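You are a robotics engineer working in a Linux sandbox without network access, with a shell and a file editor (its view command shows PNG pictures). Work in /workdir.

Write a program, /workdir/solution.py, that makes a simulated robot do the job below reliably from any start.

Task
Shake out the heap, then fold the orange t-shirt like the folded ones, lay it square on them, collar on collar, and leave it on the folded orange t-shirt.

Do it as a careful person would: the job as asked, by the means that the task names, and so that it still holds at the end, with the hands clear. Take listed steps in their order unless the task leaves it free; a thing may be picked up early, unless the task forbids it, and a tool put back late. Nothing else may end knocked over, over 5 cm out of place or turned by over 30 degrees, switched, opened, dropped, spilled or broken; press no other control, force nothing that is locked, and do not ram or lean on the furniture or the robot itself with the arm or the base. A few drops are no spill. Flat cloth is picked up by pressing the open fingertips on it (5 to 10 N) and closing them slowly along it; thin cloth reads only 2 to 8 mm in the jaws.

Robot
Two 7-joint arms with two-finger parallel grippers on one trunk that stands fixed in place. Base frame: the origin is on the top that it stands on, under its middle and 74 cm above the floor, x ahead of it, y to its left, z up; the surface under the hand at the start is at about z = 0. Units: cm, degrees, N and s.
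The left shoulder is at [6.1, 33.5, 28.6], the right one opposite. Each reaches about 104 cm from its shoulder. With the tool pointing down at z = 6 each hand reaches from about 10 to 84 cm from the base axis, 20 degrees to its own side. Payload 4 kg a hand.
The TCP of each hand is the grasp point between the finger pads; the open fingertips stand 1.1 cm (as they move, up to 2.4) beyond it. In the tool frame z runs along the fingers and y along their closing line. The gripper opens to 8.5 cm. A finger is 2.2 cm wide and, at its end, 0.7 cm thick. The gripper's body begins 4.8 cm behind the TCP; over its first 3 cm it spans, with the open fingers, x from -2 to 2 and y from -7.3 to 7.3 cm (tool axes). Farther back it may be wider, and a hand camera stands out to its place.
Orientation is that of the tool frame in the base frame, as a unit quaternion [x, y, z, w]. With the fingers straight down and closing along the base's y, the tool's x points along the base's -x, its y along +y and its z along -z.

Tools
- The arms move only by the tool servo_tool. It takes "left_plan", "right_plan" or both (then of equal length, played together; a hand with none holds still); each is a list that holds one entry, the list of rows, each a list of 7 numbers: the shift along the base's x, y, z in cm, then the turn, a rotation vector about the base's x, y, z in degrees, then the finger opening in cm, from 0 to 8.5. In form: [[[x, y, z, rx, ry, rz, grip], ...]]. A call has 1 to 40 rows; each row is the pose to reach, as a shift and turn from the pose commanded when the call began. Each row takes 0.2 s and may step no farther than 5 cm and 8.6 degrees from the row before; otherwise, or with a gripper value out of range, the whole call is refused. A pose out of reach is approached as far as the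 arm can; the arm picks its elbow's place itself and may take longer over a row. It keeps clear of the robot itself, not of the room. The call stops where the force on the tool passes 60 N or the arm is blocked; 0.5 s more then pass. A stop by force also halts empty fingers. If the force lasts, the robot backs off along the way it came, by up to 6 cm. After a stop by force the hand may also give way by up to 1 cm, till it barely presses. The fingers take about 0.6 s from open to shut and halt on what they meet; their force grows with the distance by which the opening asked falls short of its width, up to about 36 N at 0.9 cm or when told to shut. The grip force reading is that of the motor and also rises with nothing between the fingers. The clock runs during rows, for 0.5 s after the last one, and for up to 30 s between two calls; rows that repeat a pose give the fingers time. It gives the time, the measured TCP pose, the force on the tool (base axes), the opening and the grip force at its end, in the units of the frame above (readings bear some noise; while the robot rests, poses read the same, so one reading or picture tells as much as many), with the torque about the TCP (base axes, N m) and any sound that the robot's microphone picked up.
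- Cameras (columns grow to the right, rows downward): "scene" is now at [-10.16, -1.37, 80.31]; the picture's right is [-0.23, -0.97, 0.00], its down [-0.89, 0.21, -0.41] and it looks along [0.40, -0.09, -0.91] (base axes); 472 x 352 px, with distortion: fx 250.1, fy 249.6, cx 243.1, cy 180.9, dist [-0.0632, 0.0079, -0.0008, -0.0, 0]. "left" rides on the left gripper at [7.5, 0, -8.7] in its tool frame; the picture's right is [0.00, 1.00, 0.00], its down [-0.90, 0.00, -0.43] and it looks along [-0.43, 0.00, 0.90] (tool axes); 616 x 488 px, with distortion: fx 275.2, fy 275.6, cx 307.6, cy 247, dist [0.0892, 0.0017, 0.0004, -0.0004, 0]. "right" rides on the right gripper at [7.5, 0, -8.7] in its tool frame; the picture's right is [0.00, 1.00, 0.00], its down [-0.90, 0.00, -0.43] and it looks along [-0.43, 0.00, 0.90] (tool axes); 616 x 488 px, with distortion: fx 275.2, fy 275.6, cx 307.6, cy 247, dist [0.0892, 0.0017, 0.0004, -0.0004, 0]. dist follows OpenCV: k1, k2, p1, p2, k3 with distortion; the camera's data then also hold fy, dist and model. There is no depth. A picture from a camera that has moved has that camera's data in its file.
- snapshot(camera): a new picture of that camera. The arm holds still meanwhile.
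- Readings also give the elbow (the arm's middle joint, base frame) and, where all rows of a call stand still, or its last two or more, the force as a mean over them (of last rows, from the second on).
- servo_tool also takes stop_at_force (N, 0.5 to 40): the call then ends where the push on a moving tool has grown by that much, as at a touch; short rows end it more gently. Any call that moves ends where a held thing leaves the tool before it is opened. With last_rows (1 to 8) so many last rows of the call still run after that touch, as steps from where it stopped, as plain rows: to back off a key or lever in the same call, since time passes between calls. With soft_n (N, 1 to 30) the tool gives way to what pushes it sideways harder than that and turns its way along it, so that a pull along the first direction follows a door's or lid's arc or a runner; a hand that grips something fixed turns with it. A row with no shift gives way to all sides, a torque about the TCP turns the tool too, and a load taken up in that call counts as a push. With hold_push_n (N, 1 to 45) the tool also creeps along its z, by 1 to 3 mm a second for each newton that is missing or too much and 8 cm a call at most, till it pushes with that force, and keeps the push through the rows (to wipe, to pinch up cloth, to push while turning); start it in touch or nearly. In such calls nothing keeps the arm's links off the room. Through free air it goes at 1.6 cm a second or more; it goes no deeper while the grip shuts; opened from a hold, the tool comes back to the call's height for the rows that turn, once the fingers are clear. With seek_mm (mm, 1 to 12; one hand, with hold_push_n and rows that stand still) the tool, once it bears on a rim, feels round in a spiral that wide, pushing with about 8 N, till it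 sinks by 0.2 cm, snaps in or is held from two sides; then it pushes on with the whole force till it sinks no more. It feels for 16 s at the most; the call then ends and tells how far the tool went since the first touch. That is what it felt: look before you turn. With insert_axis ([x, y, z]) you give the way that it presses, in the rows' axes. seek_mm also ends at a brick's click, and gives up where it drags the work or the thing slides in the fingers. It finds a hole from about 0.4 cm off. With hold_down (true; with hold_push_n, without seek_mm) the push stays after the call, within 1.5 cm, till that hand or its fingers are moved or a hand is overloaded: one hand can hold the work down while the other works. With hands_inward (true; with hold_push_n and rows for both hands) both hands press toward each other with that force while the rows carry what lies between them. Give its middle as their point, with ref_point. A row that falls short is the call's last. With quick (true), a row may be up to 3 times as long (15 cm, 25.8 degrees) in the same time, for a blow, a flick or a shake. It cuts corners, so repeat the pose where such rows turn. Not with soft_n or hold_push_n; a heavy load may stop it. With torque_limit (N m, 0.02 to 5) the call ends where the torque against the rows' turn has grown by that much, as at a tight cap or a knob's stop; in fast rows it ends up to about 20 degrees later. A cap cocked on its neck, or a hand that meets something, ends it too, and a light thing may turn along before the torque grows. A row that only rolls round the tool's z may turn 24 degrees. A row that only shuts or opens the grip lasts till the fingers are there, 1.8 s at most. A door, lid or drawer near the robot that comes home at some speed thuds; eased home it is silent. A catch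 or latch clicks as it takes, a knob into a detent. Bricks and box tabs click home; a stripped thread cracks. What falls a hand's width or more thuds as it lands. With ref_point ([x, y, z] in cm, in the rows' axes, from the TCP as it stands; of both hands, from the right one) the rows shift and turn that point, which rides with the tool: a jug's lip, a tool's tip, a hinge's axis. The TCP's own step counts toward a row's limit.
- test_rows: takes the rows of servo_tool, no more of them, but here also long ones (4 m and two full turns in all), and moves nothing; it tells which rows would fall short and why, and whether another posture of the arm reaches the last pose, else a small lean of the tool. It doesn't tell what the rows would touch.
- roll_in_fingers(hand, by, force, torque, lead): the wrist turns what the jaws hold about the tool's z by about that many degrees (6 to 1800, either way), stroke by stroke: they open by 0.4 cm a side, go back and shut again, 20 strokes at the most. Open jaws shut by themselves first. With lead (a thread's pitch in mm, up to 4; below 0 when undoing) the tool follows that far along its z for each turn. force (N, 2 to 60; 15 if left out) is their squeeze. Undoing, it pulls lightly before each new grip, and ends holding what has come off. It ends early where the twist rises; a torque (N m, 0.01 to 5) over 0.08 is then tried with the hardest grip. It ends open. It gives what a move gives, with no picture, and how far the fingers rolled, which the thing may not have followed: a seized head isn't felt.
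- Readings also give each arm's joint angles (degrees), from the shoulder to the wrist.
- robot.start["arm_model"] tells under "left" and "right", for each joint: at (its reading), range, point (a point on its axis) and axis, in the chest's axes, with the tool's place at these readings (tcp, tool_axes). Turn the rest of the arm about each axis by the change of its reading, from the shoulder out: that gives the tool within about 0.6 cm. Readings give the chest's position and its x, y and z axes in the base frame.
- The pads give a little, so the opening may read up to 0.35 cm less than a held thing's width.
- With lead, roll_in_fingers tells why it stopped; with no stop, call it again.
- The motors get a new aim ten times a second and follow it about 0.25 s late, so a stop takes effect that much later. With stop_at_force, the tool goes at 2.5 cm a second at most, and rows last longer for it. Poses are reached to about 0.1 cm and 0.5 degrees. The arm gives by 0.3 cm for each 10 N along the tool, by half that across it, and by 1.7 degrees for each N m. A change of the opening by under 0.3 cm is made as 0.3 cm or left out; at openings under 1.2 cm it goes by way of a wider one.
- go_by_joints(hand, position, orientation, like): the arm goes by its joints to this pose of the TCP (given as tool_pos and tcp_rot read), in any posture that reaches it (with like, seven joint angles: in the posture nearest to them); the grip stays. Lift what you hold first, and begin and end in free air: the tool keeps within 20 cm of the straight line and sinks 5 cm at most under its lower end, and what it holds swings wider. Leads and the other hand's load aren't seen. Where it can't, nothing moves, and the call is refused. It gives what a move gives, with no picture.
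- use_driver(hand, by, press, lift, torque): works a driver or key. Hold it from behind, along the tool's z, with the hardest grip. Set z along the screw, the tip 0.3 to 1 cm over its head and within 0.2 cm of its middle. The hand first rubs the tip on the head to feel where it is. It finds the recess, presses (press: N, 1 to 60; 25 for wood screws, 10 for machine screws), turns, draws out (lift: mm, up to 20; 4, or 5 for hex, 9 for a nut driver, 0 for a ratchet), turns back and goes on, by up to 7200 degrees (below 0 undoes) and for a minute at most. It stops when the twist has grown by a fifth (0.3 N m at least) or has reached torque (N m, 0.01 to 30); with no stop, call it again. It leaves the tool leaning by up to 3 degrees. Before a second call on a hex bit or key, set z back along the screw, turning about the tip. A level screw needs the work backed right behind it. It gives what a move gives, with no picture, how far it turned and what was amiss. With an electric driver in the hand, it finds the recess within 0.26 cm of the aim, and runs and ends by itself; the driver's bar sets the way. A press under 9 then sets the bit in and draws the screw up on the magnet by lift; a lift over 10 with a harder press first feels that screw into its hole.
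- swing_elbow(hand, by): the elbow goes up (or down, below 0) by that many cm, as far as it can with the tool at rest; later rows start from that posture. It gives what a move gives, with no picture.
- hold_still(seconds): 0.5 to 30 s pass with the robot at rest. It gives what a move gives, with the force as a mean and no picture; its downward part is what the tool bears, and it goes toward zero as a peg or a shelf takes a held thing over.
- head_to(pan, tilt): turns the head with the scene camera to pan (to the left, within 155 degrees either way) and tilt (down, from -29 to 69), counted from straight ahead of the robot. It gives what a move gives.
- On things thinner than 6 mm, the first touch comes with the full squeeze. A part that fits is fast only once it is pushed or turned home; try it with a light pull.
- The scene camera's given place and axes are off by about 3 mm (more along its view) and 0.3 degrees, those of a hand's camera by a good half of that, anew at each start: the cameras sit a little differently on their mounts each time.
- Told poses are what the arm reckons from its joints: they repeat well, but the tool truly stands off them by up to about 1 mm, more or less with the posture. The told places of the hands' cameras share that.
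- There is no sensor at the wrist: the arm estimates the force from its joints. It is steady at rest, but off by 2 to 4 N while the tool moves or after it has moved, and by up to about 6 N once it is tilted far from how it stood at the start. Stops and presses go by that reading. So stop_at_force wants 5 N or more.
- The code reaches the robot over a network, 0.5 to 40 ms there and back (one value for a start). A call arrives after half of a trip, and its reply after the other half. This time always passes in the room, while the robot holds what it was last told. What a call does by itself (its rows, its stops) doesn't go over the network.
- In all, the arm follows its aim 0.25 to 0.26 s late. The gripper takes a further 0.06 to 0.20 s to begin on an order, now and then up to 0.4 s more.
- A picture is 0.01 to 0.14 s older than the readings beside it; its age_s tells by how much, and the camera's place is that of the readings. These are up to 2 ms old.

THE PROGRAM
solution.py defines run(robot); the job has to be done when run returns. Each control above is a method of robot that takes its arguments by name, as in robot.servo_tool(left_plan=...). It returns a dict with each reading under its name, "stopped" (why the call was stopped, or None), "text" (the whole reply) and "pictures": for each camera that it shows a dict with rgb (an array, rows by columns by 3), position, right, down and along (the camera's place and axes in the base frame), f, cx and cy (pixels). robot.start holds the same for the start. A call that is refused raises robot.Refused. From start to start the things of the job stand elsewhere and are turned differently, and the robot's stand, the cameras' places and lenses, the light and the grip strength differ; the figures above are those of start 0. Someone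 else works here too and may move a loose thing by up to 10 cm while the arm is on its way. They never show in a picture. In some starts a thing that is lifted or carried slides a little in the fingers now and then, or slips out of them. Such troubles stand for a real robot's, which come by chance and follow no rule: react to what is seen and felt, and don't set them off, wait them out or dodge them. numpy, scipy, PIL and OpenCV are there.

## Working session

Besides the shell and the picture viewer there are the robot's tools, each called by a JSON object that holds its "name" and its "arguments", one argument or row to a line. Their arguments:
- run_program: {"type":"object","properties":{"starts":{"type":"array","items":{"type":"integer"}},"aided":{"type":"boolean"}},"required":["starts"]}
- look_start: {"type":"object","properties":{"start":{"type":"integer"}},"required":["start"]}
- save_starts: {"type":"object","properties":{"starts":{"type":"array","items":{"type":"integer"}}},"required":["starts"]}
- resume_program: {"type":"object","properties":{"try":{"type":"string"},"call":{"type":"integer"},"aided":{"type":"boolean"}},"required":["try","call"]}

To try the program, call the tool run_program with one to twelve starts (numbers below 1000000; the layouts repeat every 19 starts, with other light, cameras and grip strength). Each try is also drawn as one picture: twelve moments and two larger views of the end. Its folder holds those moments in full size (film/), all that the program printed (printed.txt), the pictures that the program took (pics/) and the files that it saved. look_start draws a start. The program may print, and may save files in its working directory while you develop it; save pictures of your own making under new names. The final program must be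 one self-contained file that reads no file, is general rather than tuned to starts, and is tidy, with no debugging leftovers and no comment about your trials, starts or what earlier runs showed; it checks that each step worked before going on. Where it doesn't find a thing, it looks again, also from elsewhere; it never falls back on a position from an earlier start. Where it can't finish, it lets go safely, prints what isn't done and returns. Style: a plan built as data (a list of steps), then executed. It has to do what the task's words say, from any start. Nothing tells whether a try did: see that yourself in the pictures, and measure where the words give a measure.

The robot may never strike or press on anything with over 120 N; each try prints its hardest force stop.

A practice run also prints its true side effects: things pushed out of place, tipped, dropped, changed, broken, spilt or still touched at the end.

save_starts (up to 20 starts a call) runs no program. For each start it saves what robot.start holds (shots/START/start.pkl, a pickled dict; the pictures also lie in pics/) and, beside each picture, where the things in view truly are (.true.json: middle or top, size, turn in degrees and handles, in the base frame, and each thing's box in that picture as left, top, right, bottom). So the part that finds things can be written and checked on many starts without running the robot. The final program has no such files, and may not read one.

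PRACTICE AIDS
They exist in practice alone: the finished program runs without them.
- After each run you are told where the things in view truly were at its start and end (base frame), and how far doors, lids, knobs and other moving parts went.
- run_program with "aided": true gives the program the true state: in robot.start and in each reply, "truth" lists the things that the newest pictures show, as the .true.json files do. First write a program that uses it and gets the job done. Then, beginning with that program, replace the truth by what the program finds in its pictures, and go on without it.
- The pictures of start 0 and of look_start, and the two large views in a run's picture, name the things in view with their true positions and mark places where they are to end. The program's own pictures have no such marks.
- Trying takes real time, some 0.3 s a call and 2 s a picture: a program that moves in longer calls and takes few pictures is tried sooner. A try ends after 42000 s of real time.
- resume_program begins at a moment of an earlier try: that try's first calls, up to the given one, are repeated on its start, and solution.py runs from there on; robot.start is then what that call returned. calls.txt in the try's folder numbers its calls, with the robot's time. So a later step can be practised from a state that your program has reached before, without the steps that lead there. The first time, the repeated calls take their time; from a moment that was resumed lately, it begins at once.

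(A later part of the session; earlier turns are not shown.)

```bash
cd /workdir; wc -l dev/sol.py; cat dev/final.sh dev/two.sh dev/dbg.sh
```

```text
1029 dev/sol.py
#!/bin/bash
grep -v '#D$' /workdir/dev/sol.py | cat -s > /tmp/f.py
python3 - <<'P'
import re
s=open('/workdir/dev/sol.py').read()
s=''.join(l for l in s.splitlines(True) if not l.rstrip().endswith('#D'))
s=re.sub(r'\n{4,}','\n\n\n',s)
s=re.sub(r'\n{3,}(    )',r'\n\n\1',s)
open('/workdir/solution.py','w').write(s)
P
python3 -m py_compile /workdir/solution.py && wc /workdir/solution.py
#!/bin/bash
# two.sh "8 0" "4 1": run two local tries at once
i=0; for a in "$@"; do i=$((i+1)); timeout 550 python3 /workdir/dev/go.py $a > /tmp/o$i.txt 2>&1 & done; wait
for k in $(seq $i); do echo "--- $k"; grep -v '^   [lr] \|snap\| rows $\| rows  $\|^TEST\|^push' /tmp/o$k.txt | cut -c1-170 | tail -${N:-60}; done
#!/bin/bash
# dbg.sh ROUNDS [SECONDS]: debug copy
sed -e "s/^MAX_ROUNDS = .*/MAX_ROUNDS = ${1:-1}/" -e "s/^MAX_SECONDS = [0-9]*/MAX_SECONDS = ${2:-700}/" /workdir/dev/sol.py > /workdir/solution.py
python3 -m py_compile /workdir/solution.py
```

```bash
cd /workdir; sed -n 1,520p dev/sol.py
```

```text
"""Shake out a heaped t-shirt, fold it like those on the pile and lay it square on them.

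The shirt is brought into both hands by its sleeves, shaken and laid open, front up. It is then lifted
by its middle and laid down doubled, and at last lifted along one side and laid on the pile in an S,
which turns both sides under. Lengths are in cm.
"""
import time  #D
from collections import namedtuple

import cv2
import numpy as np
from scipy.spatial.transform import Rotation

HANDS = ("left", "right")
SIDE = {"left": 1, "right": -1}
OTHER = {"left": "right", "right": "left"}
AHEAD, LEFT, UP = np.eye(3)
UPPER_ARM, FOREARM = 42.1, 31.4
HAND_LENGTH = 31.0                       # from the wrist to the TCP
WRIST_BEND = 100                         # degrees, with a margin
WRIST_REACH = (29.0, 68.0)               # from the shoulder, with a margin
HAND_CAMERA = np.array([7.5, 0.0, -8.7])
EASY_POSTURE = [0, 0, 0, 90, 0, 90, 0]
GRIP_DEPTH = 2.0                         # from the TCP to where held cloth leaves the fingers
PINCH_GAP = 4.5
ARM_GIVE = 0.05                          # how far a pushed hand stays off its aim, for each newton
EMPTY_GAP = 0.1
JAMMED_GAP = 3.0
DOUBLED_GAP = 0.5                        # the least gap round a fresh pleat of the doubled shirt
SETTLING = 0.08                          # by how much that gap may shrink as the shirt is lifted

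# The shirt's pattern: u toward its left sleeve, v toward its collar, from the middle of the print.
HALF_OUTLINE = [(0, 16.3), (4, 17), (8, 19), (9.6, 17.4), (21.7, 12.5), (36.9, 2.9), (30.1, -10.1),
                (25, -9.3), (24, -17), (24, -47)]
STRIPES = [(-22, -17), (-33.5, -28)]     # on the front alone
PRINT_SIZE = (9.5, 2.1)                  # half its width and height
SLEEVE_TIP = np.array([36.9, 2.9])
SLEEVE_WAY = np.array([0.966, 0.26])     # the way that this corner points
SLEEVE_END = np.array([29.5, 2.0])       # a good hold lies beyond this in both u and v
COLLAR_TOP = 19.0
SIDE_FOLD = 13.75
CROSS_FOLD = -17.3
PILE_HEIGHT = 3.7
PATTERN_CORNER = np.array([-60.0, -70.0])
PATTERN_SCALE = 4                        # pixels per cm
BARE, CLOTH, STRIPE, PRINT = range(4)

SHOW = (51, 4, 72)                       # where the hands hold the shirt up before the head
WORK_PLACE = 42.5                        # how far left of the pile's middle the shirt is spread
LONGEST_SPAN = 75
SLEEVE_SPAN = 61                         # the least span of a shirt held by the ends of its sleeves
MAX_ROUNDS = 8
MAX_SECONDS = 700                        # no new round is begun after this time

Pose = namedtuple("Pose", "point rot grip", defaults=(None, None, None))


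class Setback(Exception):
    """A step did not work; the plan is gone through afresh from how things are."""


def note(*a):  #D
    print(*[np.round(x, 2).tolist() if isinstance(x, (np.ndarray, float)) else x for x in a], flush=True)  #D


def unit(vector):
    return np.asarray(vector, float) / np.linalg.norm(vector)


def level(vector):
    return np.asarray(vector, float) * (1, 1, 0)


def turned(vector, degrees):
    return Rotation.from_euler("z", degrees, degrees=True).apply(vector)


class Frame(namedtuple("Frame", "origin u v")):
    """A plane in the room, with the axes of the shirt's pattern."""

    def at(self, u, v, up=0.0):
        return self.origin + np.multiply.outer(u, self.u) + np.multiply.outer(v, self.v) + up * UP

    def grid(self, us, vs):
        return self.at(*np.meshgrid(us, vs))

    def place_of(self, point):
        return np.stack([(point - self.origin) @ self.u, (point - self.origin) @ self.v], -1)


# ---------------------------------------------------------------- seeing

def draw_pattern(half_width=99.0, bottom=-99.0):
    """The flat shirt as a map of BARE, CLOTH, STRIPE and PRINT, cut off at the given folds."""
    outline = np.array(HALF_OUTLINE + [(-u, v) for u, v in HALF_OUTLINE[:0:-1]])
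    image = np.zeros((110 * PATTERN_SCALE, 120 * PATTERN_SCALE), np.uint8)
    cv2.fillPoly(image, [np.round((outline - PATTERN_CORNER) * PATTERN_SCALE).astype(np.int32)], CLOTH)
    v, u = np.indices(image.shape) / PATTERN_SCALE + PATTERN_CORNER[::-1, None, None]
    for low, high in STRIPES:
        image[(v > low) & (v < high) & (image > 0)] = STRIPE
    image[(abs(u) < PRINT_SIZE[0]) & (abs(v) < PRINT_SIZE[1])] = PRINT
    image[(abs(u) > half_width) | (v < bottom)] = BARE
    return image


OPEN = draw_pattern()
DOUBLED = draw_pattern(bottom=CROSS_FOLD)
FOLDED = draw_pattern(SIDE_FOLD, CROSS_FOLD)


def pattern_at(pattern, places):
    index = np.round((places - PATTERN_CORNER) * PATTERN_SCALE).astype(int)
    return pattern[index[..., 1].clip(0, pattern.shape[0] - 1), index[..., 0].clip(0, pattern.shape[1] - 1)]


def hang_length(place):
    """How long the shirt hangs from this place."""
    return np.linalg.norm(np.array(HALF_OUTLINE) - (-abs(place[0]), place[1]), axis=1).max()


def colours(picture, points):
    """What the picture shows at a 2-D array of points in the room; black outside its view."""
    ray = points - picture["position"]
    depth = np.maximum(ray @ picture["along"], 1e-3)
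    x, y = ray @ picture["right"] / depth, ray @ picture["down"] / depth
    k1, k2, p1, p2, k3 = picture["dist"]
    r = np.minimum(x * x + y * y, 3)
    gain = 1 + r * (k1 + r * (k2 + r * k3))
    column = (x * gain + 2 * p1 * x * y + p2 * (r + 2 * x * x)) * picture["f"] + picture["cx"]
    row = (y * gain + 2 * p2 * x * y + p1 * (r + 2 * y * y)) * picture["fy"] + picture["cy"]
    column[r >= 3] = -9
    return cv2.remap(picture["rgb"], column.astype(np.float32), row.astype(np.float32),
                     cv2.INTER_LINEAR).astype(np.float32)


def is_orange(rgb):
    red, green, blue = np.moveaxis(rgb + 4, -1, 0)
    return (red > 1.42 * green) & (green > 1.3 * blue) & (red > 60)


def over_pile(pile, points, margin):
    u, v = np.moveaxis(pile.place_of(points), -1, 0)
    return (abs(u) < SIDE_FOLD + margin) & (v > CROSS_FOLD - margin) & (v < COLLAR_TOP + margin)


def before_pile(pile, picture, points, margin=2.5):
    """Which of the points have the pile behind them, as the picture's camera sees them."""
    ray = points - picture["position"]
    ray = ray / np.minimum(ray[..., 2:], -1e-3)
    return np.any([over_pile(pile, picture["position"] + ray * (z - picture["position"][2]), margin)
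                   for z in (0, PILE_HEIGHT)], axis=0)


def evidence(picture, points, pile=None):
    """1 where orange cloth shows, -1 where something else does; 0 if dark, out of view or maybe the pile."""
    rgb = colours(picture, points)
    orange = 1 if pile is None else ~before_pile(pile, picture, points, 1.5)
    return np.where(is_orange(rgb), orange, np.where(rgb[..., 0] > 85, -1, 0)).astype(np.float32)


def window(half, scale):
    return np.stack(np.meshgrid(*(np.arange(-size * scale, size * scale + 1) / scale for size in half)), -1)


def correlate(image, kernel):
    return cv2.matchTemplate(image.astype(np.float32), kernel.astype(np.float32), cv2.TM_CCORR)


def slide(fit, guess, centre, half, slack, turns, scale):
    """Shift and turn a level frame till its window, centre +- half, has the best score in the map fit(points)."""
    us, vs = np.moveaxis(window(np.add(half, slack), scale), -1, 0)
    best = (guess, -1.0)
    for degrees in turns:
        frame = Frame(guess.at(*centre), turned(guess.u, degrees), turned(guess.v, degrees))
        _, score, _, spot = cv2.minMaxLoc(cv2.GaussianBlur(fit(frame.at(us, vs)), (3, 3), 0))
        if score > best[1]:
            best = (frame._replace(origin=frame.at(*(np.array(spot) / scale - slack - centre))), score)
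    return best


def match(picture, pattern, guess, centre, half, slack, turns, pile=None, scale=2):
    """The frame in which a window of the pattern fits, and the share that agrees less that which does not.

    If the pile is given, half of the window may be hidden or lie over it at no cost.
    """
    wanted = np.choose(pattern_at(pattern, window(half, scale) + centre), [-1, 1, -1, 0])
    least = float(abs(wanted).sum()) * (1 if pile is None else 0.5)

    def fit(points):
        seen = evidence(picture, points, pile)
        return correlate(seen, wanted) / np.maximum(correlate(abs(seen), abs(wanted)), least)

    return slide(fit, guess, np.array(centre), half, slack, turns, scale)


def match_pile(picture, guess, slack, turn):
    rough, _ = match(picture, FOLDED, guess, (0.0, 1.0), (18, 22), slack, range(-turn, turn + 1, 5), scale=1)
    return match(picture, FOLDED, rough, (0.0, 1.0), (18, 22), 2, np.arange(-3.5, 3.6, 0.7), scale=4)


def match_print(picture, guess, slack):
    """The frame that has the dark print in its middle, and how clearly that shows."""
    inside = pattern_at(OPEN, window((12, 4), 4)) == PRINT
    wanted = inside - inside.mean()

    def fit(points):
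        red = colours(picture, points)[..., 0]
        dark = np.clip((1 - red / max(1, np.percentile(red, 65)) - 0.1) / 0.25, 0, 1)
        return correlate(dark, wanted / abs(wanted).sum())

    return slide(fit, guess, np.zeros(2), (12, 4), slack, np.arange(-10, 10.1, 1), 4)


def frames_apart(one, other):
    """How far apart two frames put the corners of a folded shirt."""
    corners = np.meshgrid([-SIDE_FOLD, SIDE_FOLD], [CROSS_FOLD, COLLAR_TOP])
    return np.linalg.norm(level(one.at(*corners) - other.at(*corners)), axis=-1).max()


def overhang(picture, pile, margin):
    """The area of orange or white cloth that shows farther than margin beyond the pile's edges."""
    points = pile.at(*np.moveaxis(window((40, 40), 4), -1, 0), 1.0)
    rgb = colours(picture, points)
    table = np.median(rgb[over_pile(pile, points, 9) & ~over_pile(pile, points, 3)], axis=0)
    red, _, blue = np.moveaxis(rgb / (table + 1), -1, 0)
    cloth = (is_orange(rgb) | (blue > 1.15) & (blue > 1.2 * red)).astype(np.uint8)
    _, parts = cv2.connectedComponents(cv2.dilate(cloth, np.ones((4, 4))))
    joined = (cloth > 0) & np.isin(parts, parts[over_pile(pile, points, 0) & (cloth > 0)])
    return (joined & ~over_pile(pile, points, margin)).sum() / 16


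def loose_cloth(picture, pile, centre, half, scale):
    """The largest stretch of orange beside the pile: its mask, and the table point of each pixel."""
    xs, ys = (np.arange(-size, size, 1 / scale) for size in half)
    points = Frame(level(centre) + 0.5 * UP, AHEAD, LEFT).grid(xs, ys)
    mask = is_orange(colours(picture, points)) & ~before_pile(pile, picture, points)
    mask = cv2.morphologyEx(mask.astype(np.uint8), cv2.MORPH_OPEN, np.ones((scale, scale), np.uint8))
    _, parts = cv2.connectedComponents(cv2.dilate(mask, np.ones((7 * scale, 7 * scale), np.uint8)))
    sizes = np.bincount(parts[mask > 0], minlength=2)
    return mask * (parts == max(1, sizes.argmax())), points


def outer_corner(mask, points, scale, merit, inset):
    """A point just inside that place of the outline which has the highest merit."""
    outlines, _ = cv2.findContours(mask.astype(np.uint8), cv2.RETR_EXTERNAL, cv2.CHAIN_APPROX_NONE)
    outlines = [outline[:, 0] for outline in outlines if cv2.contourArea(outline) > 12 * scale ** 2]
    inside = points[cv2.distanceTransform(mask.astype(np.uint8), cv2.DIST_L2, 5) > inset * scale]
    if not outlines or not len(inside):
        return None
    columns, rows = np.vstack(outlines).T
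    corner = points[rows, columns][merit[rows, columns].argmax()]
    return level(inside[np.linalg.norm(inside - corner, axis=1).argmin()])


def heap_shape(mask, points, scale):
    """The middle of a heap's bulk, and for each pixel how far and slender it sticks out from there."""
    disc = cv2.getStructuringElement(cv2.MORPH_ELLIPSE, (11 * scale + 1,) * 2)
    bulk = cv2.morphologyEx(mask.astype(np.uint8), cv2.MORPH_CLOSE, disc)
    depth = cv2.distanceTransform(bulk, cv2.DIST_L2, 5)
    middle = level(points[depth >= 0.7 * depth.max()].mean(0))
    return middle, np.linalg.norm(points - middle, axis=2) - 25 * cv2.GaussianBlur(bulk.astype(np.float32), (0, 0), 5 * scale)


def hanging_tip(pictures, top, pile):
    """The lowest tip of what hangs from top: where the outlines in all the pictures meet."""
    offsets = np.arange(-14.0, 14.1, 0.8)
    x, y = (a.ravel() for a in np.meshgrid(offsets, offsets))
    heights = np.arange(9.0, top[2] - 6, 0.7)
    points = level(top) + np.stack(np.broadcast_arrays(x, y, heights[:, None]), -1)
    votes = np.array([evidence(picture, points, pile) for picture in pictures])
    solid = (votes.min(0) >= 0) & (votes.sum(0) >= 2)
    runs = np.flatnonzero(np.convolve(solid.sum(1) >= 2, np.ones(8), "valid") == 8)
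    if not len(runs):
        return None
    near_tip = slice(runs[0] + 1, runs[0] + 4)
    return level(points[near_tip][solid[near_tip]].mean(0)) + UP * heights[runs[0]]


def sharpened_tip(pictures, tip):
    """Where the rays to the cloth's lowest point cross, in close pictures taken level with the tip."""
    normal, moment = 0.002 * np.eye(3), 0.002 * tip
    for picture in pictures:
        across = unit(np.cross(tip - picture["position"], UP))
        points = Frame(tip, across, UP).grid(np.arange(-10, 10, 0.15), np.arange(-4, 6, 0.15))
        mask = cv2.morphologyEx(is_orange(colours(picture, points)).astype(np.uint8), cv2.MORPH_OPEN, np.ones((3, 3)))
        _, parts = cv2.connectedComponents(mask)
        hanging = points[np.isin(parts, parts[-1][mask[-1] > 0])]
        if len(hanging):
            lowest = hanging[hanging[:, 2].argmin()]
            end = hanging[np.linalg.norm((hanging - lowest) * (1, 1, 2.5), axis=1) < 3]
            ray = unit(level(end.mean(0)) + UP * lowest[2] - picture["position"])
            off_ray = np.eye(3) - np.outer(ray, ray)
            normal, moment = normal + off_ray, moment + off_ray @ picture["position"]
    return np.linalg.solve(normal, moment)


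def ridge_sag(picture, left, right):
    """How far the top of the cloth between the hands sags in the middle."""
    span = np.linalg.norm(right - left)
    shares, depths = np.linspace(0.2, 0.8, 25), np.arange(-6, 30, 0.25)
    seen = is_orange(colours(picture, Frame(left, unit(right - left), -UP).grid(shares * span, depths)))
    solid = cv2.erode(seen.astype(np.uint8), np.ones((5, 1), np.uint8)) > 0
    tops = np.where(solid.any(0), depths[solid.argmax(0)] - 0.5, depths[-1])
    return float(np.percentile(tops / (4 * shares * (1 - shares)), 35))


def flap_places(ends, span, side, along, depth):
    """The pattern's places on one of the two flaps that hang from the line between the held ends."""
    line = (ends[1] - ends[0]) / span
    down = side * unit([-line[1], line[0]])
    return ends[0] + along[..., None] * line + depth[..., None] * down


def hanging_look(ends, span, side, along, depth):
    """Where a shirt so held shows orange, with the given side's flap nearer to the camera."""
    near, far = (pattern_at(OPEN, flap_places(ends, span, k, along, depth)) for k in (side, -side))
    kinds = np.where(near != BARE, near, far)
    front_shows = (near != BARE) == (side < 0)
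    return (kinds != BARE) & ~((kinds == STRIPE) & front_shows)


def read_hold(picture, pile, left, right, sag, expected):
    """Which places of the pattern the two hands hold, and how well that explains the picture."""
    span = np.linalg.norm(right - left)
    along, depth = np.meshgrid(np.arange(-14, span + 14, 1.25), np.arange(0, 70, 1.25))
    droop = sag * np.maximum(0, 4 * along / span * (1 - along / span)) * np.maximum(0, 1 - depth / 35)
    points = Frame(left, unit(right - left), -UP).at(along, depth + droop)
    seen = is_orange(colours(picture, points))
    counts = ~(before_pile(pile, picture, points) & seen)
    along, depth, seen = along[counts], depth[counts], seen[counts]

    def surprise(ends):
        return sum(min(30, np.linalg.norm(end - expected[h])) for h, end in zip(HANDS, ends) if h in expected)

    def merit(ends, side):
        drawn = hanging_look(ends, span, side, along, depth)
        slack = np.linalg.norm(ends[1] - ends[0]) - span - 2
        doubt = min(surprise(ends), 22 + surprise(ends * (-1, 1))) if expected else 12 * (ends[0, 0] < ends[1, 0])
        return (drawn & seen).sum() / max(1, (drawn | seen).sum()) - 0.0006 * slack ** 2 - 0.0015 * doubt

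    def refined(score, ends, side):
        for step in (3, 1.5, 0.75):
            for _ in range(5):
                tries = [ends + step * way.reshape(2, 2) for way in np.vstack([np.eye(4), -np.eye(4)])]
                scores = [merit(other, side) for other in tries]
                if max(scores) <= score:
                    break
                score, ends = max(scores), tries[np.argmax(scores)]
        return score, ends, side

    marks = [(22.5, -45.5), (12, -45.5), (34, 2), (30, -8), (20, 11), (7.5, 17), (22, -25)]
    marks += [(-u, v) for u, v in marks]
    pairs = [np.array([a, b], float) for a in marks for b in marks]
    seeds = [(merit(ends, side), ends, side) for ends in pairs for side in (1, -1)
             if -8 < np.linalg.norm(ends[1] - ends[0]) - span < 14]
    if not seeds:
        return {}, 0.0
    seeds.sort(key=lambda seed: -seed[0])
    fits = [refined(*seed) for seed in seeds[:8]]
    note("fits", [(round(float(f[0]), 2), f[1].round().astype(int).tolist(), f[2]) for f in sorted(fits, key=lambda f: -f[0])[:5]])  #D
    score, ends, _ = max(fits, key=lambda fit: fit[0])
    return dict(zip(HANDS, ends)), score


# ---------------------------------------------------------------- moving

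def fingertip(gap):
    """How far the fingertips stand beyond the TCP."""
    return float(np.interp(gap, [0, 2, 4, 6, 8.5], [2.4, 2.33, 2.14, 1.8, 1.1]))


def tool_rotation(jaws, fingers):
    jaws = unit(jaws - fingers * (jaws @ fingers))
    return Rotation.from_matrix(np.stack([np.cross(jaws, fingers), jaws, fingers], 1))


def wrist_bend(wrist, fingers):
    """The angle between forearm and fingers, the wrist being there from the shoulder and the elbow up."""
    reach, line = np.linalg.norm(wrist), unit(wrist)
    angle = np.arccos(np.clip((reach ** 2 + FOREARM ** 2 - UPPER_ARM ** 2) / (2 * reach * FOREARM), -1, 1))
    forearm = line * np.cos(angle) + unit(line * line[2] - UP) * np.sin(angle)
    return np.degrees(np.arccos(np.clip(forearm @ fingers, -1, 1)))


class Arms:
    """Moves both hands through lists of poses and watches what they hold."""

    def __init__(self, robot):
        self.robot = robot
        self.state = robot.start
        self.shoulder = {h: np.array([6.05, 33.5 * SIDE[h], 28.6]) for h in HANDS}
        self.pose = {h: self.measured(h, 8.5) for h in HANDS}
        self.holding = set()
        self.t0 = time.time()  #D

    def measured(self, hand, grip):
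        return Pose(np.array(self.state[hand + "_tool_pos"]), Rotation.from_quat(self.state[hand + "_tcp_rot"]), grip)

    def tip(self, hand):
        pose = self.pose[hand]
        return pose.point + pose.rot.apply(UP) * GRIP_DEPTH

    def span(self):
        return np.linalg.norm(self.tip("left") - self.tip("right"))

    def gap(self, hand):
        return self.state[hand + "_finger_gap"]

    def push(self, hand):
        return self.state[hand + "_contact_force"][2]

    def picture(self, camera):
        reply = self.robot.snapshot(camera=camera)
        self.log("snap " + camera, reply, True)  #D
        picture = dict(reply["pictures"][camera])
        picture.update({key: np.array(picture[key]) for key in ("position", "right", "down", "along")})
        return picture

    def log(self, tag, s, short=False):  #D
        t = [t for t in s.get("truth") or [] if "work" in t["name"]]  #D
        print(f"[{time.time() - self.t0:.0f}s sim {s.get('time_s', '')}] {tag} {(s.get('stopped') or '')[:100]}", *([] if short else [f"\n   {h[0]} {np.round(s[h + '_tool_pos'], 1).tolist()} F{s[h + '_contact_force']} gap {s[h + '_finger_gap']} q{np.round(s[h + '_joint angles']).astype(int).tolist()}" for h in HANDS]), *([f"T {t[0]['own_corners']} {t[0]['neck']} {t[0].get('lies_open')}"] if t and short else []), flush=True)  #D

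    def aim(self, hand, point, fingers=-UP, camera=None, grip=None, most_roll=180):
        """The pose at point whose fingers are as near to the given direction as the wrist allows."""
        line = point - self.shoulder[hand]
        far, fingers = np.linalg.norm(line), unit(fingers)
        least, most = (np.arccos(np.clip((far ** 2 + HAND_LENGTH ** 2 - reach ** 2) / (2 * far * HAND_LENGTH), -1, 1))
                       for reach in WRIST_REACH)
        across = unit(fingers - line * (fingers @ line) / far ** 2)
        for angle in np.linspace(np.clip(np.arccos(fingers @ line / far), least, most), least, 60):
            fingers = unit(line) * np.cos(angle) + across * np.sin(angle)
            if wrist_bend(line - HAND_LENGTH * fingers, fingers) < WRIST_BEND:
                break
        easy = level(line - HAND_LENGTH * fingers)
        roll = 0 if camera is None else np.degrees(np.arctan2(np.cross(easy, camera)[2], easy @ camera))
        return Pose(point, tool_rotation(np.cross(turned(easy, np.clip(roll, -most_roll, most_roll)), UP), fingers), grip)

    def bearing(self, hand, point, fingers, camera=None):
        """The like pose that has the held cloth at point."""
        pose = self.aim(hand, point - unit(fingers) * GRIP_DEPTH, fingers, camera, most_roll=120)
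        return pose._replace(point=point - pose.rot.apply(UP) * GRIP_DEPTH)

    def flat_rotation(self, hand, point, camera):
        """A rotation with both fingertips level at point, the camera as near as may be to that side."""
        options = []
        for turn in range(-90, 91, 10):
            facing = turned(unit(level(camera)), turn)
            for lean in range(-44, 45, 4):
                fingers = facing * np.sin(np.radians(lean)) - UP * np.cos(np.radians(lean))
                reach = [np.linalg.norm(point + UP * z - HAND_LENGTH * fingers - self.shoulder[hand]) for z in (2, 10)]
                strain = max(0, WRIST_REACH[0] - 1 - min(reach)) + max(0, max(reach) - WRIST_REACH[1] - 1)
                options.append((abs(turn) + 1.5 * abs(lean) + 100 * strain, facing, fingers))
        _, facing, fingers = min(options, key=lambda option: option[0])
        return tool_rotation(np.cross(facing, UP), fingers)

    def move(self, *ways, pace=4.8, turn=8.4):
        """Go through the ways, each a dict of Poses by hand; it may set its own "pace" or "rows"."""
        hands = [h for h in HANDS if any(h in way for way in ways)]
        rows = [{h: self.pose[h] for h in hands}]
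        for way in ways:
            old = rows[-1]
            new = {h: Pose(*(a if b is None else b for a, b in zip(old[h], way.get(h, Pose())))) for h in hands}
            spin = {h: (new[h].rot * old[h].rot.inv()).as_rotvec() for h in hands}
            count = int(np.ceil(max([way.get("rows", 1)]
                                    + [np.linalg.norm(new[h].point - old[h].point) / way.get("pace", pace) for h in hands]
                                    + [np.degrees(np.linalg.norm(spin[h])) / turn for h in hands])))
            rows += [{h: Pose(old[h].point + (new[h].point - old[h].point) * share,
                              Rotation.from_rotvec(spin[h] * share) * old[h].rot, new[h].grip) for h in hands}
                     for share in np.arange(1, count + 1) / count]
        for first in range(1, len(rows), 40):
            self.play(rows[first:first + 40], quick=pace > 4.8 or turn > 8.4)

    def play(self, rows, quick):
        plans = {h + "_plan": [[[*map(float, row[h].point - self.pose[h].point),
                                 *map(float, (row[h].rot * self.pose[h].rot.inv()).as_rotvec(degrees=True)),
                                 float(row[h].grip)] for row in rows]] for h in rows[0]}
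        t = self.robot.test_rows(**plans)["text"]  #D
        if "short" in t: print("TEST", t[:400])  #D
        self.state = self.robot.servo_tool(quick=quick, **plans)
        self.log(f"{len(rows)} rows", self.state)  #D
        miss = 0.0
        for hand, goal in rows[-1].items():
            reached = self.measured(hand, goal.grip)
            off = np.linalg.norm(reached.point - goal.point)
            leeway = 1 + ARM_GIVE * max(0, self.push(hand))
            there = off < leeway and (reached.rot * goal.rot.inv()).magnitude() < 0.06 * leeway
            self.pose[hand] = goal if there and not self.state["stopped"] else reached
            miss = max(miss, off)
            if goal.grip > 1:
                self.holding.discard(hand)
        lost = {h for h in self.holding if self.gap(h) < EMPTY_GAP}
        self.holding -= lost
        if lost:
            raise Setback("the shirt slipped out of the fingers")
        if self.state["stopped"]:
            raise Setback(self.state["stopped"])
        if miss > 4:
            last = np.argmin([sum(np.linalg.norm(row[h].point - self.pose[h].point) for h in row) for row in rows])
            if last == len(rows) - 1:
                raise Setback("a hand did not get to its place")
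            self.play(rows[last + 1:], quick=True)

    def swift(self, *ways):
        self.move(*ways, pace=9, turn=15)

    def carry(self, *ways):
        self.move(*ways, pace=7, turn=12)

    def wait(self, seconds):
        self.state = self.robot.hold_still(seconds=seconds)

    def unwind(self, hand, pose):
        """Take the hand to the pose with all its joints near the middle of their ranges."""
        try:
            self.state = self.robot.go_by_joints(hand=hand, position=pose.point.tolist(),
                                                 orientation=pose.rot.as_quat().tolist(), like=EASY_POSTURE)
            self.log("joints", self.state)  #D
            self.pose[hand] = self.measured(hand, self.pose[hand].grip)
        except self.robot.Refused as refusal:
            print("REFUSED", refusal)  #D
```

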